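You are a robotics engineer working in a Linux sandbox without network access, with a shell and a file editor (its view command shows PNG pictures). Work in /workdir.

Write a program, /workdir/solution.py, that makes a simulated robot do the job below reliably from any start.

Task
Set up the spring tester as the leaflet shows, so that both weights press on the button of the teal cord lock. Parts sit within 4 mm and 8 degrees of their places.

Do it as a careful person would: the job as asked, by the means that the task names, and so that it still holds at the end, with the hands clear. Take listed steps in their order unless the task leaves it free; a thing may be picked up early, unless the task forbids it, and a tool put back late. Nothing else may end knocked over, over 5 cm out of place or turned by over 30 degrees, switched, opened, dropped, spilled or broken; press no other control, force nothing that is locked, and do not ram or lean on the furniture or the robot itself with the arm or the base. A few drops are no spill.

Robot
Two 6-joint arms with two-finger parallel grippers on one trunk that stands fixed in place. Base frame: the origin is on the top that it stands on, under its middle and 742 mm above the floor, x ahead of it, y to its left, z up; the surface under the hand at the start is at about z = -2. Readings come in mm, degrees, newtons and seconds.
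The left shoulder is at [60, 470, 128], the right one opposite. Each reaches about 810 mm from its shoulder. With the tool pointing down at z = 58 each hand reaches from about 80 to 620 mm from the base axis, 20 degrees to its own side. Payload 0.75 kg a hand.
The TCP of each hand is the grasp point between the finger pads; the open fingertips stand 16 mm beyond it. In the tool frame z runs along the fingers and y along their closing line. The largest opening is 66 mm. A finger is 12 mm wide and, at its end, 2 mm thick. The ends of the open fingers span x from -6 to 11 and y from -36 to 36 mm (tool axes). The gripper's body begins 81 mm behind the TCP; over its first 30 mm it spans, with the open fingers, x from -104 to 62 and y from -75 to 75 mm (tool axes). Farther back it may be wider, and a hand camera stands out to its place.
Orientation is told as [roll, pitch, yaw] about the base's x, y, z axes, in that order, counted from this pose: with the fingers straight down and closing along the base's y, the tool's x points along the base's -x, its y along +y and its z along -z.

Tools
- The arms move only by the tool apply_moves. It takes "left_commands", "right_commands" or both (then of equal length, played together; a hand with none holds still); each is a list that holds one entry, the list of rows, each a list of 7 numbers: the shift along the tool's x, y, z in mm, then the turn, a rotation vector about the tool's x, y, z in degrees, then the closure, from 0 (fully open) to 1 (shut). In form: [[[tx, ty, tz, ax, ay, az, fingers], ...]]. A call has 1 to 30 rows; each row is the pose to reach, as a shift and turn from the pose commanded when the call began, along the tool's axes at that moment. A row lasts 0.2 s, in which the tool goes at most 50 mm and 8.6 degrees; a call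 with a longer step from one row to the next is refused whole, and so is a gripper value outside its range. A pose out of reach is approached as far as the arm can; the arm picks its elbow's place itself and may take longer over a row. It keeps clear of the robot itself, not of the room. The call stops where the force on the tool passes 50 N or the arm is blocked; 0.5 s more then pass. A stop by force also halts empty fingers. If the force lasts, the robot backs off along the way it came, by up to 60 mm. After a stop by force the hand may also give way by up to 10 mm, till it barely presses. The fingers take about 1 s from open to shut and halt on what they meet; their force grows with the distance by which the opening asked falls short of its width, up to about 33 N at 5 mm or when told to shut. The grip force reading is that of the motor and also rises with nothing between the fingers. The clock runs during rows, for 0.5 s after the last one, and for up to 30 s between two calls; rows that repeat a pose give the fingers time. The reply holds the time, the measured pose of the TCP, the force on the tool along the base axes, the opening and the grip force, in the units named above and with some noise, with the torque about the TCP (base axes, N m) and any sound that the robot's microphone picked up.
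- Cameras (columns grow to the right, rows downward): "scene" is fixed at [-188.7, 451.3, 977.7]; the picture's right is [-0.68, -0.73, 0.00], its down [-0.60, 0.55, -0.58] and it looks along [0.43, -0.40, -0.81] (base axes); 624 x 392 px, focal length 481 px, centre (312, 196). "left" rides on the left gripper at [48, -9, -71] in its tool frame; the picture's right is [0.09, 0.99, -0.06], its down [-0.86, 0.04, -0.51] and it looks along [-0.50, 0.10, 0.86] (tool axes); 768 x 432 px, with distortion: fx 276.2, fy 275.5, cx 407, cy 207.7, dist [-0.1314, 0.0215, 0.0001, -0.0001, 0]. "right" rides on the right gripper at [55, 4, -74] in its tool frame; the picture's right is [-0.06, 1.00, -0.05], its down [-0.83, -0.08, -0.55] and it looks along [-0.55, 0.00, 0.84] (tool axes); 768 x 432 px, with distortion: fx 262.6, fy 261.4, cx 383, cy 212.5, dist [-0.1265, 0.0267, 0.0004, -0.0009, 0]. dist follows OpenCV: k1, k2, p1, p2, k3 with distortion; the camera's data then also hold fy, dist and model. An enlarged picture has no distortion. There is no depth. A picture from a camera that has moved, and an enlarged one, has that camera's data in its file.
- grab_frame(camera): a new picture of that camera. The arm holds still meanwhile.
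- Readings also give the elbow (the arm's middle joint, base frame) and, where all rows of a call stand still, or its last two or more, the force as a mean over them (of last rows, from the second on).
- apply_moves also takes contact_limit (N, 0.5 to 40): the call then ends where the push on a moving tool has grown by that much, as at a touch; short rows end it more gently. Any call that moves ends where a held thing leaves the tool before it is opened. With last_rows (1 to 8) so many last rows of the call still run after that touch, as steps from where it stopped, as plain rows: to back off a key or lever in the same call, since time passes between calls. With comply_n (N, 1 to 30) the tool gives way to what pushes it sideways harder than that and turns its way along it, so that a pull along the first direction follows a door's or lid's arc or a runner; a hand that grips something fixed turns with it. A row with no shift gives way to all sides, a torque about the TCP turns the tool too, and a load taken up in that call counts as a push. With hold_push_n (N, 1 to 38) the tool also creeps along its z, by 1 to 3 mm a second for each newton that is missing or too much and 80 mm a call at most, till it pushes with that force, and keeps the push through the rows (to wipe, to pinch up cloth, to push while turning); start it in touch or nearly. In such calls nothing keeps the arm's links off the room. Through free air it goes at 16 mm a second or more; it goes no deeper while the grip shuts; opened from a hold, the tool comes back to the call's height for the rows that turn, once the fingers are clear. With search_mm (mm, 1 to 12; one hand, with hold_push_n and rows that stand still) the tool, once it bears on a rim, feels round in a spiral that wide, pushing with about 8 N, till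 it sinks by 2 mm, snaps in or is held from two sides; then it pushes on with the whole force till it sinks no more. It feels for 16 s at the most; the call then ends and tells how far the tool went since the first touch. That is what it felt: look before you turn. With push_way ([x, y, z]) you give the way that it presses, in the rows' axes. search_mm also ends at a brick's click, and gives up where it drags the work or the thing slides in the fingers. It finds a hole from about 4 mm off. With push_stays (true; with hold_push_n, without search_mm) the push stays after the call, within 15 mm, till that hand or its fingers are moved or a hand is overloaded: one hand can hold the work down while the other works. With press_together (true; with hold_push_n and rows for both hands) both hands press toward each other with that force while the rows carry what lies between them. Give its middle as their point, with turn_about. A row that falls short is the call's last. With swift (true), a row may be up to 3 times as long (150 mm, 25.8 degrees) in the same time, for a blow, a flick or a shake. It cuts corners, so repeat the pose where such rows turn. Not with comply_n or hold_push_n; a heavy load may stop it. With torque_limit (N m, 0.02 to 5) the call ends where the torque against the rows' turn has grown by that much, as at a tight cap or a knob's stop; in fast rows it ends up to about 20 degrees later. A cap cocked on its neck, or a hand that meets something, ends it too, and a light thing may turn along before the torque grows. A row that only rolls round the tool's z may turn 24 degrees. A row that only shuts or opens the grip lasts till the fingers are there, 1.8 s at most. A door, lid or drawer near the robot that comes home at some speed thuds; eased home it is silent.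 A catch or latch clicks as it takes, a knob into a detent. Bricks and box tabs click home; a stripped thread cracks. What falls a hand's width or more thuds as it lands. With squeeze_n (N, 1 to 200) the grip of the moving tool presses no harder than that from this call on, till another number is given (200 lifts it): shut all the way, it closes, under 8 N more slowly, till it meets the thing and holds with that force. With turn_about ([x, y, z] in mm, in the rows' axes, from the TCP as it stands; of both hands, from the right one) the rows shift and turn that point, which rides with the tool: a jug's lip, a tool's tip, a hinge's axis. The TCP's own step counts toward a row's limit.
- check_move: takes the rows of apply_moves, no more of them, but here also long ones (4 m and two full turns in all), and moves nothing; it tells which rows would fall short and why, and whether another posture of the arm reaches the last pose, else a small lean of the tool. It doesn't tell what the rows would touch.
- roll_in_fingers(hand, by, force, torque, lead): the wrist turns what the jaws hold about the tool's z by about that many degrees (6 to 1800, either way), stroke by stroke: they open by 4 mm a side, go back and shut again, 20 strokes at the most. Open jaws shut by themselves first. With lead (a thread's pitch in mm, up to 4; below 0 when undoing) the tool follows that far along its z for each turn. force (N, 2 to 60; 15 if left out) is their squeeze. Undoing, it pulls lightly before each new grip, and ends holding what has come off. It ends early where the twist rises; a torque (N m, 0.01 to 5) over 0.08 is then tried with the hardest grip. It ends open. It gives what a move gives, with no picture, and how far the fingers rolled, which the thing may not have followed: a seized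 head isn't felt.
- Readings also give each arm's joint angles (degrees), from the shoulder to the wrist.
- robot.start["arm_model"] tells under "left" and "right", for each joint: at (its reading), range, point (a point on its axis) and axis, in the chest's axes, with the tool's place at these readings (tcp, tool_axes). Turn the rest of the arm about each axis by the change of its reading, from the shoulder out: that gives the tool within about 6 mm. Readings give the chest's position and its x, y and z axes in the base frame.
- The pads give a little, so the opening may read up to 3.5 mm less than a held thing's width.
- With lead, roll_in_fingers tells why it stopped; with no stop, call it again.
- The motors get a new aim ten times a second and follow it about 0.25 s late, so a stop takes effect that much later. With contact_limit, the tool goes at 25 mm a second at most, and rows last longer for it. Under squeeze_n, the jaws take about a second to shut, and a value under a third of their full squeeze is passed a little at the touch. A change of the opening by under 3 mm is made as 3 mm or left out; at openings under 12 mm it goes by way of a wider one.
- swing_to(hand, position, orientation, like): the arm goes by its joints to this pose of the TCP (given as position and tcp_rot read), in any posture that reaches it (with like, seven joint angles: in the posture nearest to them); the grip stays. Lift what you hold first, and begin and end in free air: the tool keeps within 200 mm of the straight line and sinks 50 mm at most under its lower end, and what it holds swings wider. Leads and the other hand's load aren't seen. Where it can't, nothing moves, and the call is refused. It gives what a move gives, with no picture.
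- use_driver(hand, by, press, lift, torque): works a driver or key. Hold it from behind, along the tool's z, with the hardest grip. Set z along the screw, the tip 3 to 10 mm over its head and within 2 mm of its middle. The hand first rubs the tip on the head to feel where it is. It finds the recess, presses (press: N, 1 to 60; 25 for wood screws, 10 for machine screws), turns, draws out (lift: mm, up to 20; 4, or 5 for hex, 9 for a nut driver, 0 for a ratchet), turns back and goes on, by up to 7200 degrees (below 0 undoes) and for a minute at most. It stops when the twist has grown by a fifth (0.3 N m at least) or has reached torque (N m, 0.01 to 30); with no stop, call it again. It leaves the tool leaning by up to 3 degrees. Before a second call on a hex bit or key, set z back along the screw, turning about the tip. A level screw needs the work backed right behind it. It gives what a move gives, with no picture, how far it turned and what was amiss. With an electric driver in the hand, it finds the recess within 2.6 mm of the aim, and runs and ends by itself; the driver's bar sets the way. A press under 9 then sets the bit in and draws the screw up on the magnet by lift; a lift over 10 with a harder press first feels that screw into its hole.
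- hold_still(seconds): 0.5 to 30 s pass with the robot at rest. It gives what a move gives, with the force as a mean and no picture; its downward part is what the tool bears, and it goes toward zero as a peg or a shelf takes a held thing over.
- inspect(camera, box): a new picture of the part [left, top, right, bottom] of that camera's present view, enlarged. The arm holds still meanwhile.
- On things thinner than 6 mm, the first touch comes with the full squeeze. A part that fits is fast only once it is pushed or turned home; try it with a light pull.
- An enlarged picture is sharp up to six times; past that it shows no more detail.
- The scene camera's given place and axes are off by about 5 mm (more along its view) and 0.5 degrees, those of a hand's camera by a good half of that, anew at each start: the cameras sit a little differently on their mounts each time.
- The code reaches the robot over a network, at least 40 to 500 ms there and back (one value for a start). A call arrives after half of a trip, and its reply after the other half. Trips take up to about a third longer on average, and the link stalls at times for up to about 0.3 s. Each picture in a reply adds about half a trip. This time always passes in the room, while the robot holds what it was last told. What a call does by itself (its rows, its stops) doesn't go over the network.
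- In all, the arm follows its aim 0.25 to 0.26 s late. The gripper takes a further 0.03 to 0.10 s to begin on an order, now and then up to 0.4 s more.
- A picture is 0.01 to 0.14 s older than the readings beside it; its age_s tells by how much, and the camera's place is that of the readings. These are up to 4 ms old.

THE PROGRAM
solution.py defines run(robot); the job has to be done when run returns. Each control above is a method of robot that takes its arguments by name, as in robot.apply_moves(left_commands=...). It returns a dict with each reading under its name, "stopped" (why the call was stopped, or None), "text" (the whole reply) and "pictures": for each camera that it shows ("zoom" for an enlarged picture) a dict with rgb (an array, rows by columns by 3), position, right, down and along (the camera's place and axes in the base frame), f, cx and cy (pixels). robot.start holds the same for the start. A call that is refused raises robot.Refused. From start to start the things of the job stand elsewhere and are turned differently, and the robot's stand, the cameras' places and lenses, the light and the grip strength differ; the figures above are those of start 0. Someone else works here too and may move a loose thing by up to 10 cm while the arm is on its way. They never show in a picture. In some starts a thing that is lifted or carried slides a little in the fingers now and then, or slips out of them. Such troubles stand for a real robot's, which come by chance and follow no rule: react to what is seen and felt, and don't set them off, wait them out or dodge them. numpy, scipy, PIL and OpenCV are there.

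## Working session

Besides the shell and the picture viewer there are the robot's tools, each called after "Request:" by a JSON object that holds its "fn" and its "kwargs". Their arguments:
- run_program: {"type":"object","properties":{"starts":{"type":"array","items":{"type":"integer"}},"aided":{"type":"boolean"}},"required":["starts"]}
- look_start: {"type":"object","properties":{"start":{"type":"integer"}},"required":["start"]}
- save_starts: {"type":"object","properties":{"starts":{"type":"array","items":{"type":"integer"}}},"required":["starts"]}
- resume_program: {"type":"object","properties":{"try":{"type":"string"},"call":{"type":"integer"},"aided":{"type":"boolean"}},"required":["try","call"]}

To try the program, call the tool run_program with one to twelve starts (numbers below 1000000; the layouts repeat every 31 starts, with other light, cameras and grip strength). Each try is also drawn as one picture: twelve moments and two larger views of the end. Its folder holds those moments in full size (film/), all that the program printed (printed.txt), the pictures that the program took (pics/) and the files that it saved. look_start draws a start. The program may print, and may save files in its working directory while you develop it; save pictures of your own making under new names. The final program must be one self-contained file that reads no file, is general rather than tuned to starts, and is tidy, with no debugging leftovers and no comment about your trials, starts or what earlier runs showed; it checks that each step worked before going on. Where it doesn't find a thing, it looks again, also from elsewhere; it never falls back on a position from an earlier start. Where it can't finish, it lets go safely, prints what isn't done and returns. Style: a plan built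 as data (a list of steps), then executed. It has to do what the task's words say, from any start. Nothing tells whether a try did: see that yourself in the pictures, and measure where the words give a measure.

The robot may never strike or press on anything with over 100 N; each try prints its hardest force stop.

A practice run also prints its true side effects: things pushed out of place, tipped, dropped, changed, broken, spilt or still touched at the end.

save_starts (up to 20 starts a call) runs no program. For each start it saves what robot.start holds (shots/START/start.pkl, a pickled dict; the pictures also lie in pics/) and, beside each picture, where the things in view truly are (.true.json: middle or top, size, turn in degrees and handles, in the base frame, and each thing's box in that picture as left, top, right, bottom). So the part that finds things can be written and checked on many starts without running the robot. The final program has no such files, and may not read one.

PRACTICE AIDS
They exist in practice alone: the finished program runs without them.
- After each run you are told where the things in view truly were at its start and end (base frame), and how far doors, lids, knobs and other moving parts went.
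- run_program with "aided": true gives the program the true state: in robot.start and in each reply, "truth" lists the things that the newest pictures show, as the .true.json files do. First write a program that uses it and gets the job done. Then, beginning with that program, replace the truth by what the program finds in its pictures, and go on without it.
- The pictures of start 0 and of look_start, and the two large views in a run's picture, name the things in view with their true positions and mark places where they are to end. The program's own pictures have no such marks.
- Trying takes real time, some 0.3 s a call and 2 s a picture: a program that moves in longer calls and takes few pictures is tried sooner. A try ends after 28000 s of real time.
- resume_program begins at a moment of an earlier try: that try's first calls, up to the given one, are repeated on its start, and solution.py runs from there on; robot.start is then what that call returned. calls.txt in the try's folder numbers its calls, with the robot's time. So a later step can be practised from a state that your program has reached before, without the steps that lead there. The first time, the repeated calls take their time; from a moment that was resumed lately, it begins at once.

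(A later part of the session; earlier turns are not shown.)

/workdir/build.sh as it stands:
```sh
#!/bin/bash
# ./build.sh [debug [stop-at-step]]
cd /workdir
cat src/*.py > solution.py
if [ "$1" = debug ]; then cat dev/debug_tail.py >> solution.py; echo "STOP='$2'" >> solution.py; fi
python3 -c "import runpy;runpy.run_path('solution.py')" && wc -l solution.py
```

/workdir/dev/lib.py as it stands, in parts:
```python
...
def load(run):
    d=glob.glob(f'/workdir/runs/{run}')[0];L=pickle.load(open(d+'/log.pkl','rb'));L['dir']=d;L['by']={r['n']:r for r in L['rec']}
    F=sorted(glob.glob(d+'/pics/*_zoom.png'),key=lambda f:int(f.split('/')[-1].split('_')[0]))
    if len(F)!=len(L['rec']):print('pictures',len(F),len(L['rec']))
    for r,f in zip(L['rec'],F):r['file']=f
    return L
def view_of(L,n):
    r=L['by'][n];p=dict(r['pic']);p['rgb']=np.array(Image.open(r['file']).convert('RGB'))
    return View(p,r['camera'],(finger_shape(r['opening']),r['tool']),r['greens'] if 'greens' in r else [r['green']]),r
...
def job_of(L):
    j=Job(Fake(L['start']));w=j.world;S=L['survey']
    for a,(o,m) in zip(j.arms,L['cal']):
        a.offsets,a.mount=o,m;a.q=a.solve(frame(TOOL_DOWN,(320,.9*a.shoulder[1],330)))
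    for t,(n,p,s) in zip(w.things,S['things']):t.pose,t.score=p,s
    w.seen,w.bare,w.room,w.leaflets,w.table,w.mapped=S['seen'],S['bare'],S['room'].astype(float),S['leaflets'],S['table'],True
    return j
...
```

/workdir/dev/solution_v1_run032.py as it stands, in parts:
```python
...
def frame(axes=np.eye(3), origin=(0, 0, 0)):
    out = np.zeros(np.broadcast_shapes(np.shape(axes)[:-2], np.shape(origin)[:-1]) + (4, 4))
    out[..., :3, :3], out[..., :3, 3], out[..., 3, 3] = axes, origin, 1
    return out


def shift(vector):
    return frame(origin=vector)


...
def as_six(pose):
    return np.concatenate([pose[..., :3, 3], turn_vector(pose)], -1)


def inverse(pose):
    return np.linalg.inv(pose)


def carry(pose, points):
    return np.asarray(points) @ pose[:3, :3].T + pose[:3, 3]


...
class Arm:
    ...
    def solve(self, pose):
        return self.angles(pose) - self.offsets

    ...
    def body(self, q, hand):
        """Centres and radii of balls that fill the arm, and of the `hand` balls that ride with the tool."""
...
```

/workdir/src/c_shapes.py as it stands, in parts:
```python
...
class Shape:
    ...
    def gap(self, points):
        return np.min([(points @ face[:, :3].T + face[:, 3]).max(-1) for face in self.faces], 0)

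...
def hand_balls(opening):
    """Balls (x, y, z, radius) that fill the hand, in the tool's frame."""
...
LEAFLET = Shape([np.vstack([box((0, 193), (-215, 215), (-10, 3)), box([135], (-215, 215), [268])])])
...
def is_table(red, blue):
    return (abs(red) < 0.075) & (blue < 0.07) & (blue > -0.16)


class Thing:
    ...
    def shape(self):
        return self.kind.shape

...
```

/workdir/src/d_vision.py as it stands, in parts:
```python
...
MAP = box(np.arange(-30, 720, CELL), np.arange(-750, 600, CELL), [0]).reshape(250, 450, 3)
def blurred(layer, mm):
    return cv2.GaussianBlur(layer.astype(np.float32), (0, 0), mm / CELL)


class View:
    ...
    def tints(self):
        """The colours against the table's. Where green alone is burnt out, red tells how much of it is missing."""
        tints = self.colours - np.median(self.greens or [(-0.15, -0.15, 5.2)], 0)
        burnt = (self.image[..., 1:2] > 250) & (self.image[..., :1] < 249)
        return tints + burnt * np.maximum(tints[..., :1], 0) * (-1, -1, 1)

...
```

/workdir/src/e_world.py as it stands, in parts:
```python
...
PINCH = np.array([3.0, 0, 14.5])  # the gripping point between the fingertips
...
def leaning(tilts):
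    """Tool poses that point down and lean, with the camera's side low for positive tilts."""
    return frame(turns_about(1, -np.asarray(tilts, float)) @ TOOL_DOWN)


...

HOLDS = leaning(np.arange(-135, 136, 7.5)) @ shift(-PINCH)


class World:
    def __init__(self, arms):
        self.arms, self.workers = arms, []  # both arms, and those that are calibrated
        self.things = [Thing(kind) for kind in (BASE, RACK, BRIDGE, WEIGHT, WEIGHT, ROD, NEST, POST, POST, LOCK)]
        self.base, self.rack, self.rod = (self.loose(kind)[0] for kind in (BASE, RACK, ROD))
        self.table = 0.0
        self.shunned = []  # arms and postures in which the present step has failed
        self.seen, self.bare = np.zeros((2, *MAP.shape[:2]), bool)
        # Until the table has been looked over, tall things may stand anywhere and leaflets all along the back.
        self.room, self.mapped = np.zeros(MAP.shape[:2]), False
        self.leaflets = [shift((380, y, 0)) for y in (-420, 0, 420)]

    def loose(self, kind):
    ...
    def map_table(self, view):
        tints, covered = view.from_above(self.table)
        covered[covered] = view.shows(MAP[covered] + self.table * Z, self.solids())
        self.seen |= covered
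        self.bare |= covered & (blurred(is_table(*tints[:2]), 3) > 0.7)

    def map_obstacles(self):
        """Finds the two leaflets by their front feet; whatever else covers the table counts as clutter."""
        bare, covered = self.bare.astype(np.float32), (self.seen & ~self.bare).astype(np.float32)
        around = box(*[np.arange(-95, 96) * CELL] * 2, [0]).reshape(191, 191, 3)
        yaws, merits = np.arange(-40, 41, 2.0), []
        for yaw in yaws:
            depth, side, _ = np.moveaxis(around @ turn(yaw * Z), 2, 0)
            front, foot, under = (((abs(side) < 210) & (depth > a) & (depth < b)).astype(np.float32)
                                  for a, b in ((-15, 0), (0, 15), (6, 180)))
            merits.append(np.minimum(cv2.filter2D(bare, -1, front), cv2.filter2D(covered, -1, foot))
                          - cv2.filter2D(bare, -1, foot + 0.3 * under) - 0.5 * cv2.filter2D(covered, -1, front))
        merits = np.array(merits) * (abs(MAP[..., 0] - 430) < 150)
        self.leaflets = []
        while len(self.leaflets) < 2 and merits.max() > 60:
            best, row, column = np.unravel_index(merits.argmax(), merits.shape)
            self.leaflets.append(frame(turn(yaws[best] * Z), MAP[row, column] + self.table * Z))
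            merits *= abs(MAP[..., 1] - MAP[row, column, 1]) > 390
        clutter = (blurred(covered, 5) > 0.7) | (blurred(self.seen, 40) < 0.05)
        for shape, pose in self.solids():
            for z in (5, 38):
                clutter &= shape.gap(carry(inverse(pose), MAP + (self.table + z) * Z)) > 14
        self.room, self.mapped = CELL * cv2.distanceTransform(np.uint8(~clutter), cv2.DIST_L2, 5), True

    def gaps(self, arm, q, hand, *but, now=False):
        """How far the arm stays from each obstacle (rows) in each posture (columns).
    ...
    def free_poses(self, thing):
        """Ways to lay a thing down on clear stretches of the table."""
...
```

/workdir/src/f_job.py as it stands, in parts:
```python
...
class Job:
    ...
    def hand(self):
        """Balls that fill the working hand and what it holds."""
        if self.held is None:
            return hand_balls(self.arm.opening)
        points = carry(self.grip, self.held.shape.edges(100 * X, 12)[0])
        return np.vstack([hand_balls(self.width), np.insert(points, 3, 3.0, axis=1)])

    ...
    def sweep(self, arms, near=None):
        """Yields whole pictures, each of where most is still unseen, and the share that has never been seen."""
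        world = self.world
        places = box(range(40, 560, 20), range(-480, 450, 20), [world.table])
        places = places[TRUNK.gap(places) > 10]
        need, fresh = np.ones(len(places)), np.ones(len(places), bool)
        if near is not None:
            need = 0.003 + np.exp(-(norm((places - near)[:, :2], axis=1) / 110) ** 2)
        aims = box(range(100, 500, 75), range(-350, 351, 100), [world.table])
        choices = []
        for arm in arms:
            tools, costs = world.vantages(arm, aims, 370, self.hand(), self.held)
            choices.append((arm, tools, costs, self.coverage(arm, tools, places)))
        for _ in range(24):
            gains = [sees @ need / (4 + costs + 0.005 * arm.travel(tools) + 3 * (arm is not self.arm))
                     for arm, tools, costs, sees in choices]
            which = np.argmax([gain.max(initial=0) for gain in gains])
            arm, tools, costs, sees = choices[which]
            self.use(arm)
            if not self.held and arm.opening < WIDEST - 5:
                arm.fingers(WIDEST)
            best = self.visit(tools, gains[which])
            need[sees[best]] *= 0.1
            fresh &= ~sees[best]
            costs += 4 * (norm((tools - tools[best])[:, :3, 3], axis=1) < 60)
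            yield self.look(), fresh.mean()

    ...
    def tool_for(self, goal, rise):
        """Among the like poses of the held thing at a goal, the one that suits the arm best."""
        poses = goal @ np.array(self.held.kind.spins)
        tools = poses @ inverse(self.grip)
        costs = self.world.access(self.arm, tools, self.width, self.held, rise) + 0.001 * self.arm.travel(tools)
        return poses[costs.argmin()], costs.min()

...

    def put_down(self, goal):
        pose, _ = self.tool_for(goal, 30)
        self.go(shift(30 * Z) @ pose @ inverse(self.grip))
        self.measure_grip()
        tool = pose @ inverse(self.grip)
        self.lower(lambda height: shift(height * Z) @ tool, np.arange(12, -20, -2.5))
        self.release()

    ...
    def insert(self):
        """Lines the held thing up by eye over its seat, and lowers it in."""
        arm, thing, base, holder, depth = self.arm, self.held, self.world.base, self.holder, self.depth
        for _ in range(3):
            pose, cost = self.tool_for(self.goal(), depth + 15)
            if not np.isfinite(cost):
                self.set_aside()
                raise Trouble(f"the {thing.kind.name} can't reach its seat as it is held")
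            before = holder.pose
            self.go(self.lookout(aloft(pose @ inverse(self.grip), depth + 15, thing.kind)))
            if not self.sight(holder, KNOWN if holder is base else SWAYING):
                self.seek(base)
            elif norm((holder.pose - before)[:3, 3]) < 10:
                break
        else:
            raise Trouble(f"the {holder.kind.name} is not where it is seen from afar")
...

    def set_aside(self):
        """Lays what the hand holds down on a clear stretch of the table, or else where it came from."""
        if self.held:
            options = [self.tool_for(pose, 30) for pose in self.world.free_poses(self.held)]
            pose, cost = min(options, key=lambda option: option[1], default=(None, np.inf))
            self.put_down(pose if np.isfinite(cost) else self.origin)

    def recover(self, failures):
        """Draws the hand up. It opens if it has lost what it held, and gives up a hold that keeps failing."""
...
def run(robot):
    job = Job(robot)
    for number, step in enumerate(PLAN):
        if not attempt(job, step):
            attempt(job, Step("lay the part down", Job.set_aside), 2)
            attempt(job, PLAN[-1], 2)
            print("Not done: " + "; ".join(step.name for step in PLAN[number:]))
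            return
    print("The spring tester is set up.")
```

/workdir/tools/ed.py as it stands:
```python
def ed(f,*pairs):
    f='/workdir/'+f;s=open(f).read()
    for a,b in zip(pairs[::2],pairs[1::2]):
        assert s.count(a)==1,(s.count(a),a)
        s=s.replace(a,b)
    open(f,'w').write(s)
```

```bash
cd /workdir && cat > dev/tprog.py <<'E'
exec(open('/workdir/dev/lib.py').read())
for run in sys.argv[1:]:
    L=load(run);j=job_of(L);w=j.world;true=list(w.leaflets);print(run,[as_six(p)[[0,1,5]] for p in true])
    T=open(L['dir']+'/debug.txt').read().split('\n')
    calls=[int(l.split('call')[1].split()[0]) for l in T if l.startswith('STEP')]
    w.seen[:]=False;w.bare[:]=False;found=[]
    for r in L['rec']:
        if r['wide'] and calls[2]<r['n']<=calls[3]:
            a=[a for a in j.arms if a.side==r['side']][0]
            c,rad=a.body(r['q'][None],hand_balls(66))
            g=lambda P:round(min([999]+[(LEAFLET.gap(carry(inverse(p),c))-rad).min() for p in P]))
            v,_=view_of(L,r['n']);print(' ',r['n'],r['side'],r['tool'][:3,3].round(),'true gap',g(true),'known gap',g(found),end=' -> ')
            t=time.time();w.map_table(v);w.map_obstacles();found=list(w.leaflets);print([as_six(p)[[0,1,5]].tolist() for p in np.round(found,6)],round(time.time()-t,1))
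E
ls runs | grep -E "start(14|45|76|107|138|169|1006|1037|1068|1099|2029|2060)$" | while read d; do ls runs/$d/log.pkl 2>/dev/null; done; python3 dev/tprog.py 049_start2029 2>&1 | sed -E 's/([0-9]+)\.[0-9]{3,}/\1/g'
```

```text
runs/016_start14/log.pkl
runs/018_start45/log.pkl
runs/027_start76/log.pkl
runs/030_start107/log.pkl
runs/031_start138/log.pkl
runs/035_start14/log.pkl
runs/044_start169/log.pkl
runs/047_start2029/log.pkl
runs/048_start2029/log.pkl
runs/049_start2029/log.pkl
049_start2029 [array([441., 117.,  -4.]), array([ 285., -549.,   18.])]
  91 right [ 253. -145.  273.] true gap 97 known gap 999 -> [[438.0, 114.0, -3], [282.0, -555.0, 15]] 4.3
  112 right [319. -92. 258.] true gap 119 known gap 126 -> [[438.0, 114.0, -3], [282.0, -555.0, 15]] 3.1
  129 right [254.  47. 254.] true gap 141 known gap 147 -> [[441.0, 117.0, -3], [282.0, -555.0, 15]] 3.2
  137 right [ 248. -358.  272.] true gap 72 known gap 73 -> [[441.0, 117.0, -3], [282.0, -552.0, 15]] 4.0
  144 right [ 385. -147.  258.] true gap 59 known gap 68 -> [[441.0, 117.0, -3], [282.0, -552.0, 15]] 3.1
  152 left [317. 247. 282.] true gap 212 known gap 212 -> [[441.0, 117.0, -3], [282.0, -552.0, 15]] 3.1
  163 left [391. 347. 282.] true gap 153 known gap 153 -> [[441.0, 117.0, -3], [282.0, -552.0, 15]] 3.6
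  175 right [ 179. -244.  273.] true gap 94 known gap 99 -> [[441.0, 117.0, -3], [285.0, -549.0, 17]] 3.5
  178 right [ 353. -227.  257.] true gap 21 known gap 21 -> [[441.0, 117.0, -3], [285.0, -549.0, 17]] 3.6
  182 right [ 322. -342.  272.] true gap 2 known gap 2 -> [[441.0, 117.0, -3], [285.0, -549.0, 17]] 4.5
  186 right [387.  -6. 252.] true gap 112 known gap 112 -> [[441.0, 117.0, -3], [285.0, -549.0, 17]] 2.7
```

```bash
cd /workdir && cat > /tmp/e1.py <<'E'
exec(open('/workdir/tools/ed.py').read())
ed('src/e_world.py',
'''HOLDS = leaning(np.arange(-135, 136, 7.5)) @ shift(-PINCH)
''','''HOLDS = leaning(np.arange(-135, 136, 7.5)) @ shift(-PINCH)
BACK_ROW = [shift((380, y, 0)) for y in (-420, 0, 420)]
''',
'''        self.room, self.mapped = np.zeros(MAP.shape[:2]), False
        self.leaflets = [shift((380, y, 0)) for y in (-420, 0, 420)]
''','''        self.room, self.leaflets, self.mapped = np.zeros(MAP.shape[:2]), BACK_ROW, False
''',
'''        self.bare |= covered & (blurred(is_table(*tints[:2]), 3) > 0.7)

    def map_obstacles(self):
        """Finds the two leaflets by their front feet; whatever else covers the table counts as clutter."""
''','''        self.bare |= covered & (blurred(is_table(*tints[:2]), 3) > 0.7)
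        self.leaflets = BACK_ROW + self.find_leaflets()

    def find_leaflets(self):
        """The poses of the two leaflets, as far as their front feet have been seen."""
''',
'''        self.leaflets = []
        while len(self.leaflets) < 2 and merits.max() > 60:
''','''        leaflets = []
        while len(leaflets) < 2 and merits.max() > 60:
''',
'''            self.leaflets.append(frame(''','''            leaflets.append(frame(''',
'''        clutter = (blurred(covered, 5) > 0.7) | (blurred(self.seen, 40) < 0.05)
''','''        return leaflets

    def map_obstacles(self):
        """Ends the survey: whatever covers the table, other than the things of the job, counts as clutter."""
        self.leaflets = self.find_leaflets()
        clutter = (blurred(self.seen & ~self.bare, 5) > 0.7) | (blurred(self.seen, 40) < 0.05)
''')
ed('src/f_job.py',
'''                     for arm, tools, costs, sees in choices]
''','''                     * (world.gaps(arm, arm.solve(tools), self.hand(), self.held).min(0) > 15)
                     for arm, tools, costs, sees in choices]
''',
'''    def put_down(self, goal):
        pose, _ = self.tool_for(goal, 30)
''','''    def put_down(self, goal=None):
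        """Lays what the hand holds at a goal, or else on a clear stretch of the table, or else where it came from."""
        if self.held is None:
            return
        wishes = [[shift(lift * Z) @ goal] for lift in (0, 4, 8) if goal is not None]
        for poses in (*wishes, self.world.free_poses(self.held), [self.origin]):
            options = [self.tool_for(pose, 30) for pose in poses]
            pose, cost = min(options, key=lambda option: option[1], default=(None, np.inf))
            if np.isfinite(cost):
                break
''',
'''    def set_aside(self):
        """Lays what the hand holds down on a clear stretch of the table, or else where it came from."""
        if self.held:
            options = [self.tool_for(pose, 30) for pose in self.world.free_poses(self.held)]
            pose, cost = min(options, key=lambda option: option[1], default=(None, np.inf))
            self.put_down(pose if np.isfinite(cost) else self.origin)

''','',
'''                self.set_aside()
                raise''','''                self.put_down()
                raise''',
'''            self.set_aside()
''','''            self.put_down()
''',
'Job.set_aside','Job.put_down','tries=9','tries=12')
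E
python3 /tmp/e1.py && grep -n "set_aside" src/*.py dev/debug_tail.py; cat > dev/tsurvey2.py <<'E'
exec(open('/workdir/dev/lib.py').read())
from multiprocessing import Pool
def one(run):
  L=load(run);out=[run]
  for mode in('old','new'):
    j=job_of(L);w=j.world;w.workers=j.arms;true=w.leaflets
    w.mapped=False;w.room*=0;w.leaflets=BACK_ROW
    for t in w.things[1:]:t.score=0
    worst=[999];t0=time.process_time()
    def visit(tools,merits):
        b=merits.argmax();j.arm.q=j.arm.solve(tools[b])
        c,r=j.arm.body(j.arm.q[None],j.hand());worst.append(min((LEAFLET.gap(carry(inverse(p),c))-r).min() for p in true));return b
    j.visit=visit;j.look=lambda:None;n0=None;j.use=lambda a:setattr(j,'arm',a)
    for n,(v,u) in enumerate(j.sweep(j.arms)):
        if mode=='new':w.leaflets=BACK_ROW+true
        else:w.gaps=lambda arm,q,*a,**k:np.full((1,len(q)),99.)
        if u<.04:n0=n+1;break
    out+=['|',mode,n0,round(u,3),round(min(worst)),round(time.process_time()-t0),'s']
  return out
D={}
for f in sorted(glob.glob('/workdir/runs/0[3-5]*/log.pkl')):
    d=f.split('/')[-2]
    if 'LEAFLETS' in open(f[:-7]+'debug.txt').read():D[int(d.split('start')[1])%31]=d
K=[14,3,8,10,18,23,0,21]
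with Pool(2) as p:
    for k,o in zip(K,p.imap(one,[D[k] for k in K])):print(k,*o,flush=True)
E
OMP_NUM_THREADS=1 OPENBLAS_NUM_THREADS=1 timeout 550 python3 dev/tsurvey2.py
```

```text
14 049_start2029 | old 11 0.025 2 1 s | new 11 0.029 21 2 s
3 030_start127 | old 12 0.031 110 1 s | new 12 0.031 110 2 s
8 031_start132 | old 13 0.033 58 0 s | new 13 0.033 58 2 s
10 031_start134 | old 10 0.036 117 0 s | new 10 0.036 117 2 s
18 049_start1041 | old 12 0.034 55 0 s | new 12 0.034 55 2 s
23 051_start2038 | old 14 0.038 68 0 s | new 15 0.03 68 2 s
0 030_start124 | old 11 0.03 120 0 s | new 11 0.03 120 2 s
21 049_start1013 | old 10 0.031 98 0 s | new 10 0.031 98 2 s
```

```bash
cd /workdir && awk 'length>120' src/*.py; ./build.sh debug
```

```text
1589 solution.py
```

Request:
{"fn": "run_program", "kwargs": {"starts": [2091,2069,2046,2047,2048,2049,2050,2051,2052,2053,2054,2055]}}

```text
start 2091: the program ran to its end; ended at 1031 s after 547 calls; force stops 0; side effects: none; picture: runs/052_start2091/film.png
truly, at the start (base frame, mm): tester base middle [142.0, 212.0, -1.0], turned 163.0 degrees; brass nest middle [58.0, 273.0, -2.0], turned 68.0 degrees; tester post middle [288.0, 412.0, 32.0], turned 129.0 degrees; tester post middle [338.0, 408.0, 32.0], turned 7.0 degrees; guide bridge middle [223.0, -118.0, -3.0], turned 154.0 degrees; push rod middle [281.0, 131.0, 36.0], turned 142.0 degrees; ring weight middle [312.0, 258.0, -1.0], turned 161.0 degrees; ring weight middle [281.0, 4.0, -1.0], turned 163.0 degrees; leaflet middle [538.0, 110.0, 123.0], turned -95.0 degrees; tester rack middle [309.0, 368.0, 1.0], turned -94.0 degrees; large lock barrel middle [136.0, -278.0, 16.0], turned -92.0 degrees; large lock barrel middle [119.0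, -312.0, 16.0], turned -152.0 degrees; barrel rack middle [119.0, -312.0, -1.0], turned -117.0 degrees; large lock barrel middle [102.0, -346.0, 16.0], turned -107.0 degrees
truly, at the end (base frame, mm): tester base middle [142.0, 212.0, -1.0], turned 163.0 degrees; brass nest middle [142.0, 212.0, 10.0], turned 83.0 degrees; cord lock middle [142.0, 212.0, 18.0], turned -1.0 degrees; tester post middle [102.0, 224.0, 28.0], turned -33.0 degrees; tester post middle [183.0, 200.0, 28.0], turned -36.0 degrees; guide bridge middle [142.0, 212.0, 55.0], turned -17.0 degrees; push rod middle [142.0, 212.0, 76.0], turned 51.0 degrees; ring weight middle [141.0, 213.0, 81.0], turned 160.0 degrees; ring weight middle [141.0, 213.0, 99.0], turned 166.0 degrees; leaflet middle [375.0, -516.0, 123.0], turned -73.0 degrees; tester rack middle [309.0, 368.0, 1.0], turned -95.0 degrees; large lock barrel middle [119.0, -312.0, 16.0], turned -152.0 degrees; large lock barrel middle [102.0, -346.0, 16.0], turned -107.0 degrees; large lock barrel middle [136.0, -278.0, 16.0], turned -92.0 degrees; barrel rack middle [119.0, -312.0, -1.0], turned -117.0 degrees; teal lock button middle [142.0, 212.0, 28.0], slid to 1.2 (shut 0.0, open 4.0)
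truly, parts that move: teal lock button slides from 0 (shut) to 4 (open) mm: -0 at the start, -0 to 1.2 on the way, 1.2 at the end
second weight onto the rod: the left arm stopped: stopped in row 8 (left hand): the held thing left the tool; the commanded pose is now the measured one
second weight onto the rod: the left arm stopped: stopped in row 9 (left hand): the held thing left the tool; the commanded pose is now the measured one
The spring tester is set up.

start 2069: the program ran to its end; ended at 907 s after 518 calls; force stops 0; side effects: none; picture: runs/052_start2069/film.png
truly, at the start (base frame, mm): tester base middle [327.0, 0.0, 2.0], turned 160.0 degrees; brass nest middle [228.0, -193.0, 1.0], turned 76.0 degrees; cord lock middle [255.0, 106.0, -2.0], turned -77.0 degrees; tester post middle [236.0, 262.0, 35.0], turned 125.0 degrees; tester post middle [284.0, 276.0, 35.0], turned -7.0 degrees; guide bridge middle [164.0, 0.0, 0.0], turned -160.0 degrees; push rod middle [82.0, 82.0, 39.0], turned 108.0 degrees; ring weight middle [230.0, 72.0, 2.0], turned 97.0 degrees; ring weight middle [432.0, -247.0, 2.0], turned 112.0 degrees; tester rack middle [272.0, 229.0, 4.0], turned -73.0 degrees; teal lock button middle [252.0, 117.0, -2.0], slid to -0.0 (shut 0.0, open 4.0); leaflet middle [538.0, 188.0, 126.0], turned -74.0 degrees; large lock barrel middle [309.0, -366.0, 19.0], turned -18.0 degrees; large lock barrel middle [337.0, -392.0, 19.0], turned -78.0 degrees; barrel rack middle [337.0, -392.0, 2.0], turned -43.0 degrees; large lock barrel middle [365.0, -418.0, 19.0], turned -33.0 degrees
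truly, at the end (base frame, mm): tester base middle [327.0, 0.0, 2.0], turned 160.0 degrees; brass nest middle [327.0, 0.0, 13.0], turned 69.0 degrees; cord lock middle [327.0, 0.0, 21.0], turned -6.0 degrees; tester post middle [366.0, -15.0, 31.0], turned 102.0 degrees; tester post middle [287.0, 14.0, 31.0], turned -29.0 degrees; guide bridge middle [327.0, 0.0, 58.0], turned -20.0 degrees; push rod middle [326.0, 1.0, 80.0], turned 113.0 degrees; ring weight middle [326.0, 1.0, 84.0], turned 110.0 degrees; ring weight middle [326.0, 1.0, 102.0], turned 151.0 degrees; large lock barrel middle [337.0, -392.0, 19.0], turned -78.0 degrees; large lock barrel middle [365.0, -418.0, 19.0], turned -33.0 degrees; large lock barrel middle [309.0, -366.0, 19.0], turned -18.0 degrees; barrel rack middle [337.0, -392.0, 2.0], turned -43.0 degrees; tester rack middle [271.0, 229.0, 4.0], turned -73.0 degrees; leaflet middle [538.0, 188.0, 126.0], turned -74.0 degrees; leaflet middle [629.0, -551.0, 126.0], turned -52.0 degrees
truly, parts that move: teal lock button slides from 0 (shut) to 4 (open) mm: -0 at the start, -0 to 1.2 on the way, 1.2 at the end
The spring tester is set up.

start 2046: the program ran to its end; ended at 992 s after 498 calls; force stops 0; side effects: none; picture: runs/052_start2046/film.png
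truly, at the start (base frame, mm): tester base middle [85.0, 132.0, 7.0], turned -62.0 degrees; brass nest middle [316.0, 24.0, 6.0], turned -153.0 degrees; cord lock middle [250.0, 152.0, 3.0], turned -35.0 degrees; tester post middle [308.0, 350.0, 40.0], turned -25.0 degrees; tester post middle [354.0, 368.0, 40.0], turned -52.0 degrees; guide bridge middle [384.0, 136.0, 5.0], turned 19.0 degrees; push rod middle [289.0, 318.0, 44.0], turned -3.0 degrees; ring weight middle [156.0, -151.0, 7.0], turned 64.0 degrees; ring weight middle [216.0, -34.0, 7.0], turned -130.0 degrees; leaflet middle [484.0, -556.0, 131.0], turned -97.0 degrees; large lock barrel middle [220.0, -333.0, 24.0], turned -89.0 degrees; barrel rack middle [220.0, -333.0, 7.0], turned -54.0 degrees; tester rack middle [346.0, 320.0, 9.0], turned -68.0 degrees; large lock barrel middle [197.0, -303.0, 24.0], turned -29.0 degrees; teal lock button middle [241.0, 159.0, 3.0], slid to -0.0 (shut 0.0, open 4.0)
truly, at the end (base frame, mm): tester base middle [85.0, 132.0, 7.0], turned -62.0 degrees; brass nest middle [85.0, 132.0, 18.0], turned -167.0 degrees; cord lock middle [85.0, 132.0, 26.0], turned 28.0 degrees; tester post middle [105.0, 95.0, 36.0], turned -49.0 degrees; tester post middle [66.0, 169.0, 36.0], turned -122.0 degrees; guide bridge middle [85.0, 132.0, 63.0], turned -63.0 degrees; push rod middle [86.0, 133.0, 85.0], turned -66.0 degrees; ring weight middle [86.0, 135.0, 107.0], turned -145.0 degrees; ring weight middle [85.0, 134.0, 89.0], turned -148.0 degrees; large lock barrel middle [242.0, -364.0, 24.0], turned -44.0 degrees; leaflet middle [484.0, -556.0, 131.0], turned -97.0 degrees; large lock barrel middle [220.0, -333.0, 24.0], turned -89.0 degrees; tester rack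 middle [346.0, 320.0, 9.0], turned -68.0 degrees; barrel rack middle [220.0, -333.0, 7.0], turned -54.0 degrees; large lock barrel middle [197.0, -303.0, 24.0], turned -29.0 degrees; button rack middle [132.0, -665.0, 7.0], turned -102.0 degrees
truly, parts that move: teal lock button slides from 0 (shut) to 4 (open) mm: -0 at the start, -0 to 1.2 on the way, 1.2 at the end
The spring tester is set up.

start 2047: the program ran to its end; ended at 1103 s after 578 calls; force stops 0; side effects: none; picture: runs/052_start2047/film.png
truly, at the start (base frame, mm): tester base middle [232.0, 82.0, 4.0], turned -88.0 degrees; brass nest middle [156.0, 241.0, 3.0], turned -152.0 degrees; cord lock middle [289.0, 91.0, 1.0], turned -42.0 degrees; tester post middle [275.0, 329.0, 37.0], turned -178.0 degrees; tester post middle [324.0, 320.0, 37.0], turned 37.0 degrees; guide bridge middle [362.0, 151.0, 2.0], turned -108.0 degrees; push rod middle [429.0, 281.0, 41.0], turned 118.0 degrees; ring weight middle [357.0, -87.0, 4.0], turned 7.0 degrees; ring weight middle [446.0, 79.0, 4.0], turned -110.0 degrees; leaflet middle [519.0, -529.0, 128.0], turned -96.0 degrees; large lock barrel middle [171.0, -334.0, 21.0], turned -154.0 degrees; large lock barrel middle [153.0, -367.0, 21.0], turned -109.0 degrees; large lock barrel middle [190.0, -300.0, 21.0], turned -94.0 degrees; barrel rack middle [171.0, -334.0, 4.0], turned -119.0 degrees; button rack middle [211.0, -696.0, 4.0], turned -97.0 degrees; tester rack middle [291.0, 283.0, 6.0], turned -101.0 degrees
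truly, at the end (base frame, mm): tester base middle [232.0, 82.0, 4.0], turned -88.0 degrees; brass nest middle [231.0, 82.0, 15.0], turned -145.0 degrees; cord lock middle [231.0, 82.0, 23.0], turned 80.0 degrees; tester post middle [233.0, 40.0, 33.0], turned 151.0 degrees; tester post middle [230.0, 124.0, 33.0], turned 5.0 degrees; guide bridge middle [232.0, 81.0, 60.0], turned -88.0 degrees; push rod middle [232.0, 81.0, 82.0], turned 84.0 degrees; ring weight middle [232.0, 80.0, 104.0], turned 24.0 degrees; ring weight middle [231.0, 80.0, 86.0], turned -137.0 degrees; leaflet middle [519.0, -529.0, 128.0], turned -96.0 degrees; tester rack middle [291.0, 283.0, 6.0], turned -101.0 degrees; large lock barrel middle [171.0, -334.0, 21.0], turned -154.0 degrees; large lock barrel middle [153.0, -367.0, 21.0], turned -109.0 degrees; large lock barrel middle [190.0, -300.0, 21.0], turned -94.0 degrees; barrel rack middle [171.0, -334.0, 4.0], turned -119.0 degrees; button rack middle [211.0, -696.0, 4.0], turned -97.0 degrees
truly, parts that move: teal lock button slides from 0 (shut) to 4 (open) mm: -0 at the start, -0 to 1.2 on the way, 1.2 at the end
The spring tester is set up.

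start 2048: the program ran to its end; ended at 967 s after 513 calls; force stops 0; side effects: none; picture: runs/052_start2048/film.png
truly, at the start (base frame, mm): tester base middle [170.0, -63.0, 6.0], turned -48.0 degrees; brass nest middle [381.0, 81.0, 5.0], turned -73.0 degrees; cord lock middle [322.0, -85.0, 2.0], turned 53.0 degrees; tester post middle [231.0, 282.0, 39.0], turned 127.0 degrees; tester post middle [280.0, 272.0, 39.0], turned 54.0 degrees; guide bridge middle [376.0, -110.0, 4.0], turned 77.0 degrees; push rod middle [175.0, 75.0, 42.0], turned 157.0 degrees; ring weight middle [331.0, -36.0, 6.0], turned 6.0 degrees; ring weight middle [212.0, -189.0, 6.0], turned -50.0 degrees; teal lock button middle [315.0, -94.0, 2.0], slid to -0.0 (shut 0.0, open 4.0); large lock barrel middle [283.0, -335.0, 22.0], turned -98.0 degrees; tester rack middle [248.0, 236.0, 8.0], turned -101.0 degrees; large lock barrel middle [263.0, -367.0, 22.0], turned -158.0 degrees; barrel rack middle [263.0, -367.0, 6.0], turned -123.0 degrees; large lock barrel middle [242.0, -399.0, 22.0], turned -113.0 degrees; leaflet middle [607.0, 55.0, 129.0], turned -91.0 degrees
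truly, at the end (base frame, mm): tester base middle [170.0, -63.0, 6.0], turned -48.0 degrees; brass nest middle [170.0, -63.0, 17.0], turned -91.0 degrees; cord lock middle [169.0, -63.0, 24.0], turned -137.0 degrees; tester post middle [198.0, -94.0, 35.0], turned 150.0 degrees; tester post middle [141.0, -32.0, 35.0], turned 19.0 degrees; guide bridge middle [170.0, -63.0, 62.0], turned 132.0 degrees; push rod middle [171.0, -62.0, 83.0], turned 139.0 degrees; ring weight middle [171.0, -62.0, 88.0], turned 16.0 degrees; ring weight middle [171.0, -62.0, 106.0], turned -41.0 degrees; large lock barrel middle [242.0, -399.0, 22.0], turned -113.0 degrees; large lock barrel middle [263.0, -367.0, 22.0], turned -158.0 degrees; large lock barrel middle [283.0, -335.0, 22.0], turned -98.0 degrees; leaflet middle [520.0, -528.0, 129.0], turned -101.0 degrees; barrel rack middle [263.0, -367.0, 6.0], turned -123.0 degrees; tester rack middle [247.0, 236.0, 8.0], turned -101.0 degrees
truly, parts that move: teal lock button slides from 0 (shut) to 4 (open) mm: -0 at the start, -0 to 1.2 on the way, 1.2 at the end
cord lock into the nest, button up: the cord lock can't be made out in the fingers
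The spring tester is set up.

start 2049: the program ran to its end; ended at 1092 s after 549 calls; force stops 0; side effects: none; picture: runs/052_start2049/film.png
truly, at the start (base frame, mm): tester base middle [162.0, 150.0, 1.0], turned 31.0 degrees; brass nest middle [187.0, -9.0, 0.0], turned 154.0 degrees; cord lock middle [408.0, 285.0, -2.0], turned -40.0 degrees; tester post middle [284.0, 374.0, 34.0], turned -172.0 degrees; tester post middle [316.0, 335.0, 34.0], turned -42.0 degrees; guide bridge middle [281.0, 9.0, -1.0], turned -120.0 degrees; push rod middle [361.0, -50.0, 38.0], turned 13.0 degrees; ring weight middle [363.0, 140.0, 1.0], turned 1.0 degrees; ring weight middle [240.0, -158.0, 1.0], turned 88.0 degrees; leaflet middle [547.0, 4.0, 125.0], turned -102.0 degrees; tester rack middle [267.0, 328.0, 3.0], turned -141.0 degrees; teal lock button middle [399.0, 292.0, -2.0], slid to -0.0 (shut 0.0, open 4.0); large lock barrel middle [244.0, -307.0, 18.0], turned -121.0 degrees; barrel rack middle [212.0, -328.0, 1.0], turned -146.0 degrees; large lock barrel middle [181.0, -349.0, 18.0], turned -136.0 degrees
truly, at the end (base frame, mm): tester base middle [162.0, 150.0, 1.0], turned 31.0 degrees; brass nest middle [161.0, 150.0, 12.0], turned -174.0 degrees; cord lock middle [161.0, 150.0, 20.0], turned 2.0 degrees; tester post middle [197.0, 172.0, 30.0], turned 151.0 degrees; tester post middle [126.0, 128.0, 30.0], turned -95.0 degrees; guide bridge middle [162.0, 150.0, 57.0], turned -148.0 degrees; push rod middle [163.0, 150.0, 79.0], turned -29.0 degrees; ring weight middle [163.0, 150.0, 83.0], turned -12.0 degrees; ring weight middle [164.0, 150.0, 101.0], turned 122.0 degrees; leaflet middle [408.0, -554.0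, 125.0], turned -118.0 degrees; large lock barrel middle [244.0, -307.0, 18.0], turned -121.0 degrees; large lock barrel middle [212.0, -328.0, 18.0], turned 179.0 degrees; tester rack middle [267.0, 328.0, 3.0], turned -141.0 degrees; large lock barrel middle [181.0, -349.0, 18.0], turned -136.0 degrees; barrel rack middle [212.0, -328.0, 1.0], turned -146.0 degrees; teal lock button middle [161.0, 150.0, 30.0], slid to 1.2 (shut 0.0, open 4.0)
truly, parts that move: teal lock button slides from 0 (shut) to 4 (open) mm: -0 at the start, -0 to 1.2 on the way, 1.2 at the end
The spring tester is set up.

start 2050: the program ran to its end; ended at 1001 s after 469 calls; force stops 0; side effects: none; picture: runs/052_start2050/film.png
truly, at the start (base frame, mm): tester base middle [157.0, -58.0, 0.0], turned -82.0 degrees; brass nest middle [171.0, -275.0, -1.0], turned 152.0 degrees; cord lock middle [251.0, 223.0, -3.0], turned -136.0 degrees; tester post middle [314.0, 191.0, 33.0], turned -18.0 degrees; tester post middle [360.0, 171.0, 33.0], turned 91.0 degrees; guide bridge middle [357.0, -231.0, -2.0], turned -113.0 degrees; push rod middle [394.0, 78.0, 37.0], turned -98.0 degrees; ring weight middle [289.0, -99.0, 0.0], turned -150.0 degrees; ring weight middle [363.0, -111.0, 0.0], turned 168.0 degrees; tester rack middle [320.0, 143.0, 2.0], turned -114.0 degrees; teal lock button middle [260.0, 231.0, -3.0], slid to -0.0 (shut 0.0, open 4.0); leaflet middle [587.0, -131.0, 124.0], turned -90.0 degrees
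truly, at the end (base frame, mm): tester base middle [157.0, -58.0, 0.0], turned -82.0 degrees; brass nest middle [157.0, -58.0, 11.0], turned 175.0 degrees; cord lock middle [157.0, -58.0, 19.0], turned -160.0 degrees; tester post middle [163.0, -99.0, 29.0], turned -46.0 degrees; tester post middle [151.0, -16.0, 29.0], turned 46.0 degrees; guide bridge middle [157.0, -58.0, 56.0], turned -81.0 degrees; push rod middle [157.0, -58.0, 78.0], turned -137.0 degrees; ring weight middle [158.0, -57.0, 100.0], turned -126.0 degrees; ring weight middle [157.0, -57.0, 82.0], turned -169.0 degrees; large lock barrel middle [249.0, -498.0, 17.0], turned -71.0 degrees; large lock barrel middle [246.0, -536.0, 17.0], turned -131.0 degrees; barrel rack middle [246.0, -536.0, 0.0], turned -96.0 degrees; large lock barrel middle [242.0, -574.0, 17.0], turned -86.0 degrees; leaflet middle [522.0, -634.0, 124.0], turned -70.0 degrees; tester rack middle [320.0, 143.0, 2.0], turned -114.0 degrees
truly, parts that move: teal lock button slides from 0 (shut) to 4 (open) mm: -0 at the start, -0 to 1.3 on the way, 1.3 at the end
The spring tester is set up.

start 2051: the program ran to its end; ended at 1267 s after 600 calls; force stops 0; side effects: none; picture: runs/052_start2051/film.png
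truly, at the start (base frame, mm): tester base middle [284.0, 76.0, 1.0], turned 11.0 degrees; brass nest middle [92.0, -2.0, 0.0], turned 48.0 degrees; cord lock middle [278.0, -55.0, -3.0], turned 134.0 degrees; tester post middle [253.0, 249.0, 34.0], turned -20.0 degrees; tester post middle [302.0, 259.0, 34.0], turned -114.0 degrees; guide bridge middle [85.0, -158.0, -1.0], turned 54.0 degrees; push rod middle [158.0, 259.0, 38.0], turned -163.0 degrees; ring weight middle [167.0, 49.0, 1.0], turned -160.0 degrees; ring weight middle [376.0, -97.0, 1.0], turned -128.0 degrees; teal lock button middle [286.0, -64.0, -3.0], slid to -0.0 (shut 0.0, open 4.0); tester rack middle [286.0, 213.0, 3.0], turned -79.0 degrees; leaflet middle [509.0, 201.0, 125.0], turned -78.0 degrees; large lock barrel middle [230.0, -355.0, 18.0], turned -22.0 degrees; large lock barrel middle [256.0, -383.0, 18.0], turned -82.0 degrees; barrel rack middle [256.0, -383.0, 1.0], turned -47.0 degrees; large lock barrel middle [282.0, -411.0, 18.0], turned -37.0 degrees
truly, at the end (base frame, mm): tester base middle [284.0, 76.0, 1.0], turned 11.0 degrees; brass nest middle [284.0, 76.0, 12.0], turned 0.0 degrees; cord lock middle [284.0, 76.0, 20.0], turned 12.0 degrees; tester post middle [325.0, 85.0, 30.0], turned -29.0 degrees; tester post middle [243.0, 68.0, 30.0], turned -143.0 degrees; guide bridge middle [284.0, 77.0, 57.0], turned 11.0 degrees; push rod middle [284.0, 77.0, 78.0], turned -62.0 degrees; ring weight middle [284.0, 77.0, 83.0], turned -141.0 degrees; ring weight middle [285.0, 77.0, 101.0], turned -104.0 degrees; large lock barrel middle [282.0, -411.0, 18.0], turned -37.0 degrees; large lock barrel middle [256.0, -383.0, 18.0], turned -82.0 degrees; large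 lock barrel middle [230.0, -355.0, 18.0], turned -22.0 degrees; barrel rack middle [256.0, -383.0, 1.0], turned -47.0 degrees; leaflet middle [509.0, 201.0, 125.0], turned -78.0 degrees; tester rack middle [286.0, 213.0, 3.0], turned -79.0 degrees; leaflet middle [615.0, -529.0, 125.0], turned -86.0 degrees
truly, parts that move: teal lock button slides from 0 (shut) to 4 (open) mm: -0 at the start, -0 to 1.3 on the way, 1.3 at the end
cord lock into the nest, button up: the cord lock can't be made out in the fingers
bridge onto the posts: the right arm stopped: stopped in row 8 (right hand): the held thing left the tool; the commanded pose is now the measured one
bridge onto the posts: the right arm stopped: stopped in row 8 (right hand): the held thing left the tool; the commanded pose is now the measured one
first weight onto the rod: the left arm stopped: stopped in row 7 (left hand): the held thing left the tool; the commanded pose is now the measured one
The spring tester is set up.

start 2052: the program ran to its end; ended at 951 s after 520 calls; force stops 0; side effects: none; picture: runs/052_start2052/film.png
truly, at the start (base frame, mm): tester base middle [138.0, -10.0, 6.0], turned -155.0 degrees; brass nest middle [279.0, -241.0, 5.0], turned -163.0 degrees; cord lock middle [284.0, -55.0, 17.0], turned -26.0 degrees; tester post middle [276.0, 226.0, 39.0], turned -20.0 degrees; tester post middle [323.0, 244.0, 39.0], turned -53.0 degrees; guide bridge middle [282.0, 1.0, 4.0], turned 102.0 degrees; push rod middle [70.0, 116.0, 43.0], turned 176.0 degrees; ring weight middle [405.0, -150.0, 6.0], turned -164.0 degrees; ring weight middle [366.0, 45.0, 6.0], turned 79.0 degrees; teal lock button middle [284.0, -44.0, 17.0], slid to -0.0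 (shut 0.0, open 4.0); tester rack middle [314.0, 196.0, 8.0], turned -70.0 degrees; leaflet middle [555.0, 71.0, 130.0], turned -83.0 degrees
truly, at the end (base frame, mm): tester base middle [138.0, -10.0, 6.0], turned -155.0 degrees; brass nest middle [139.0, -9.0, 17.0], turned -121.0 degrees; cord lock middle [138.0, -10.0, 25.0], turned 11.0 degrees; tester post middle [101.0, -28.0, 35.0], turned -15.0 degrees; tester post middle [177.0, 8.0, 35.0], turned -94.0 degrees; guide bridge middle [139.0, -10.0, 62.0], turned 25.0 degrees; push rod middle [140.0, -10.0, 84.0], turned -113.0 degrees; ring weight middle [140.0, -10.0, 107.0], turned -139.0 degrees; ring weight middle [140.0, -9.0, 88.0], turned 59.0 degrees; large lock barrel middle [274.0, -464.0, 23.0], turned -89.0 degrees; large lock barrel middle [252.0, -433.0, 23.0], turned -29.0 degrees; large lock barrel middle [297.0, -494.0, 23.0], turned -44.0 degrees; barrel rack middle [274.0, -464.0, 6.0], turned -54.0 degrees; leaflet middle [533.0, -575.0, 130.0], turned -86.0 degrees; tester rack middle [315.0, 196.0, 8.0], turned -70.0 degrees
truly, parts that move: teal lock button slides from 0 (shut) to 4 (open) mm: -0 at the start, -0 to 1.2 on the way, 1.2 at the end
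The spring tester is set up.

start 2053: the program ran to its end; ended at 884 s after 495 calls; force stops 0; side effects: none; picture: runs/052_start2053/film.png
truly, at the start (base frame, mm): tester base middle [204.0, -109.0, 5.0], turned 78.0 degrees; brass nest middle [69.0, -153.0, 4.0], turned -78.0 degrees; cord lock middle [253.0, -177.0, 2.0], turned 149.0 degrees; tester post middle [155.0, 224.0, 38.0], turned 45.0 degrees; tester post middle [201.0, 243.0, 38.0], turned 177.0 degrees; guide bridge middle [231.0, 72.0, 3.0], turned 176.0 degrees; push rod middle [321.0, -71.0, 42.0], turned -3.0 degrees; ring weight middle [342.0, -177.0, 5.0], turned -23.0 degrees; ring weight middle [245.0, -274.0, 5.0], turned -108.0 degrees; leaflet middle [497.0, 111.0, 129.0], turned -98.0 degrees; teal lock button middle [263.0, -183.0, 2.0], slid to -0.0 (shut 0.0, open 4.0); tester rack middle [194.0, 194.0, 7.0], turned -68.0 degrees; large lock barrel middle [200.0, -389.0, 22.0], turned -63.0 degrees; barrel rack middle [201.0, -427.0, 5.0], turned -88.0 degrees; leaflet middle [494.0, -677.0, 129.0], turned -88.0 degrees
truly, at the end (base frame, mm): tester base middle [204.0, -109.0, 5.0], turned 78.0 degrees; brass nest middle [204.0, -110.0, 16.0], turned -88.0 degrees; cord lock middle [205.0, -109.0, 24.0], turned -162.0 degrees; tester post middle [213.0, -68.0, 34.0], turned 103.0 degrees; tester post middle [196.0, -150.0, 34.0], turned -149.0 degrees; guide bridge middle [204.0, -109.0, 61.0], turned -102.0 degrees; push rod middle [204.0, -109.0, 83.0], turned 5.0 degrees; ring weight middle [203.0, -108.0, 105.0], turned -6.0 degrees; ring weight middle [204.0, -108.0, 87.0], turned -76.0 degrees; large lock barrel middle [201.0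, -427.0, 22.0], turned -123.0 degrees; large lock barrel middle [200.0, -389.0, 22.0], turned -63.0 degrees; large lock barrel middle [203.0, -464.0, 22.0], turned -78.0 degrees; barrel rack middle [201.0, -427.0, 5.0], turned -88.0 degrees; leaflet middle [494.0, -677.0, 129.0], turned -88.0 degrees; tester rack middle [193.0, 197.0, 7.0], turned -67.0 degrees; leaflet middle [497.0, 111.0, 129.0], turned -98.0 degrees
truly, parts that move: teal lock button slides from 0 (shut) to 4 (open) mm: -0 at the start, -0 to 1.2 on the way, 1.2 at the end
The spring tester is set up.

start 2054: the program ran to its end; ended at 1106 s after 543 calls; force stops 0; side effects: none; picture: runs/052_start2054/film.png
truly, at the start (base frame, mm): tester base middle [229.0, 55.0, 5.0], turned -141.0 degrees; brass nest middle [330.0, 150.0, 4.0], turned 39.0 degrees; cord lock middle [91.0, 258.0, 1.0], turned -89.0 degrees; tester post middle [153.0, 240.0, 38.0], turned 155.0 degrees; tester post middle [201.0, 254.0, 38.0], turned -140.0 degrees; guide bridge middle [321.0, -65.0, 3.0], turned 29.0 degrees; push rod middle [291.0, 257.0, 41.0], turned -158.0 degrees; ring weight middle [326.0, -165.0, 5.0], turned -127.0 degrees; ring weight middle [206.0, -213.0, 5.0], turned -89.0 degrees; large lock barrel middle [334.0, -328.0, 21.0], turned -18.0 degrees; leaflet middle [614.0, -492.0, 128.0], turned -98.0 degrees; large lock barrel middle [300.0, -310.0, 21.0], turned -63.0 degrees; barrel rack middle [300.0, -310.0, 5.0], turned -28.0 degrees; large lock barrel middle [267.0, -292.0, 21.0], turned -3.0 degrees; button rack middle [372.0, -708.0, 5.0], turned -79.0 degrees; leaflet middle [477.0, 259.0, 128.0], turned -71.0 degrees
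truly, at the end (base frame, mm): tester base middle [229.0, 55.0, 5.0], turned -141.0 degrees; brass nest middle [229.0, 55.0, 16.0], turned 35.0 degrees; cord lock middle [229.0, 55.0, 23.0], turned 15.0 degrees; tester post middle [197.0, 28.0, 34.0], turned 147.0 degrees; tester post middle [261.0, 81.0, 34.0], turned -148.0 degrees; guide bridge middle [229.0, 54.0, 61.0], turned 39.0 degrees; push rod middle [229.0, 53.0, 82.0], turned 166.0 degrees; ring weight middle [228.0, 53.0, 87.0], turned -102.0 degrees; ring weight middle [228.0, 53.0, 105.0], turned -78.0 degrees; large lock barrel middle [334.0, -328.0, 21.0], turned -18.0 degrees; large lock barrel middle [300.0, -310.0, 21.0], turned -63.0 degrees; leaflet middle [477.0, 259.0, 128.0], turned -71.0 degrees; large lock barrel middle [267.0, -292.0, 21.0], turned -3.0 degrees; barrel rack middle [300.0, -310.0, 5.0], turned -28.0 degrees; leaflet middle [614.0, -492.0, 128.0], turned -98.0 degrees; tester rack middle [189.0, 207.0, 7.0], turned -73.0 degrees
truly, parts that move: teal lock button slides from 0 (shut) to 4 (open) mm: -0 at the start, -0 to 1.2 on the way, 1.2 at the end
The spring tester is set up.

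start 2055: the program ran to its end; ended at 952 s after 510 calls; force stops 0; side effects: none; picture: runs/052_start2055/film.png
truly, at the start (base frame, mm): tester base middle [254.0, -49.0, 6.0], turned -156.0 degrees; brass nest middle [125.0, -118.0, 5.0], turned 117.0 degrees; cord lock middle [375.0, -88.0, 2.0], turned 43.0 degrees; tester post middle [174.0, 247.0, 39.0], turned 41.0 degrees; tester post middle [224.0, 246.0, 39.0], turned 47.0 degrees; guide bridge middle [401.0, -150.0, 4.0], turned -7.0 degrees; push rod middle [412.0, 27.0, 42.0], turned 161.0 degrees; ring weight middle [316.0, -242.0, 6.0], turned 9.0 degrees; ring weight middle [378.0, -322.0, 6.0], turned 82.0 degrees; leaflet middle [568.0, 66.0, 129.0], turned -90.0 degrees; tester rack middle [198.0, 205.0, 8.0], turned -92.0 degrees; teal lock button middle [367.0, -96.0, 2.0], slid to -0.0 (shut 0.0, open 4.0); large lock barrel middle [283.0, -479.0, 22.0], turned -83.0 degrees; large lock barrel middle [272.0, -515.0, 22.0], turned -143.0 degrees; barrel rack middle [272.0, -515.0, 6.0], turned -108.0 degrees
truly, at the end (base frame, mm): tester base middle [254.0, -49.0, 6.0], turned -156.0 degrees; brass nest middle [254.0, -49.0, 17.0], turned 95.0 degrees; cord lock middle [254.0, -49.0, 24.0], turned -84.0 degrees; tester post middle [216.0, -66.0, 35.0], turned 111.0 degrees; tester post middle [292.0, -31.0, 35.0], turned 42.0 degrees; guide bridge middle [254.0, -48.0, 62.0], turned 24.0 degrees; push rod middle [255.0, -48.0, 83.0], turned 141.0 degrees; ring weight middle [255.0, -48.0, 88.0], turned 33.0 degrees; ring weight middle [256.0, -48.0, 106.0], turned 125.0 degrees; large lock barrel middle [283.0, -479.0, 22.0], turned -83.0 degrees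; large lock barrel middle [272.0, -515.0, 22.0], turned -143.0 degrees; large lock barrel middle [260.0, -551.0, 22.0], turned -98.0 degrees; barrel rack middle [272.0, -515.0, 6.0], turned -108.0 degrees; tester rack middle [198.0, 205.0, 8.0], turned -92.0 degrees
truly, parts that move: teal lock button slides from 0 (shut) to 4 (open) mm: -0 at the start, -0 to 1.3 on the way, 1.3 at the end
The spring tester is set up.
```

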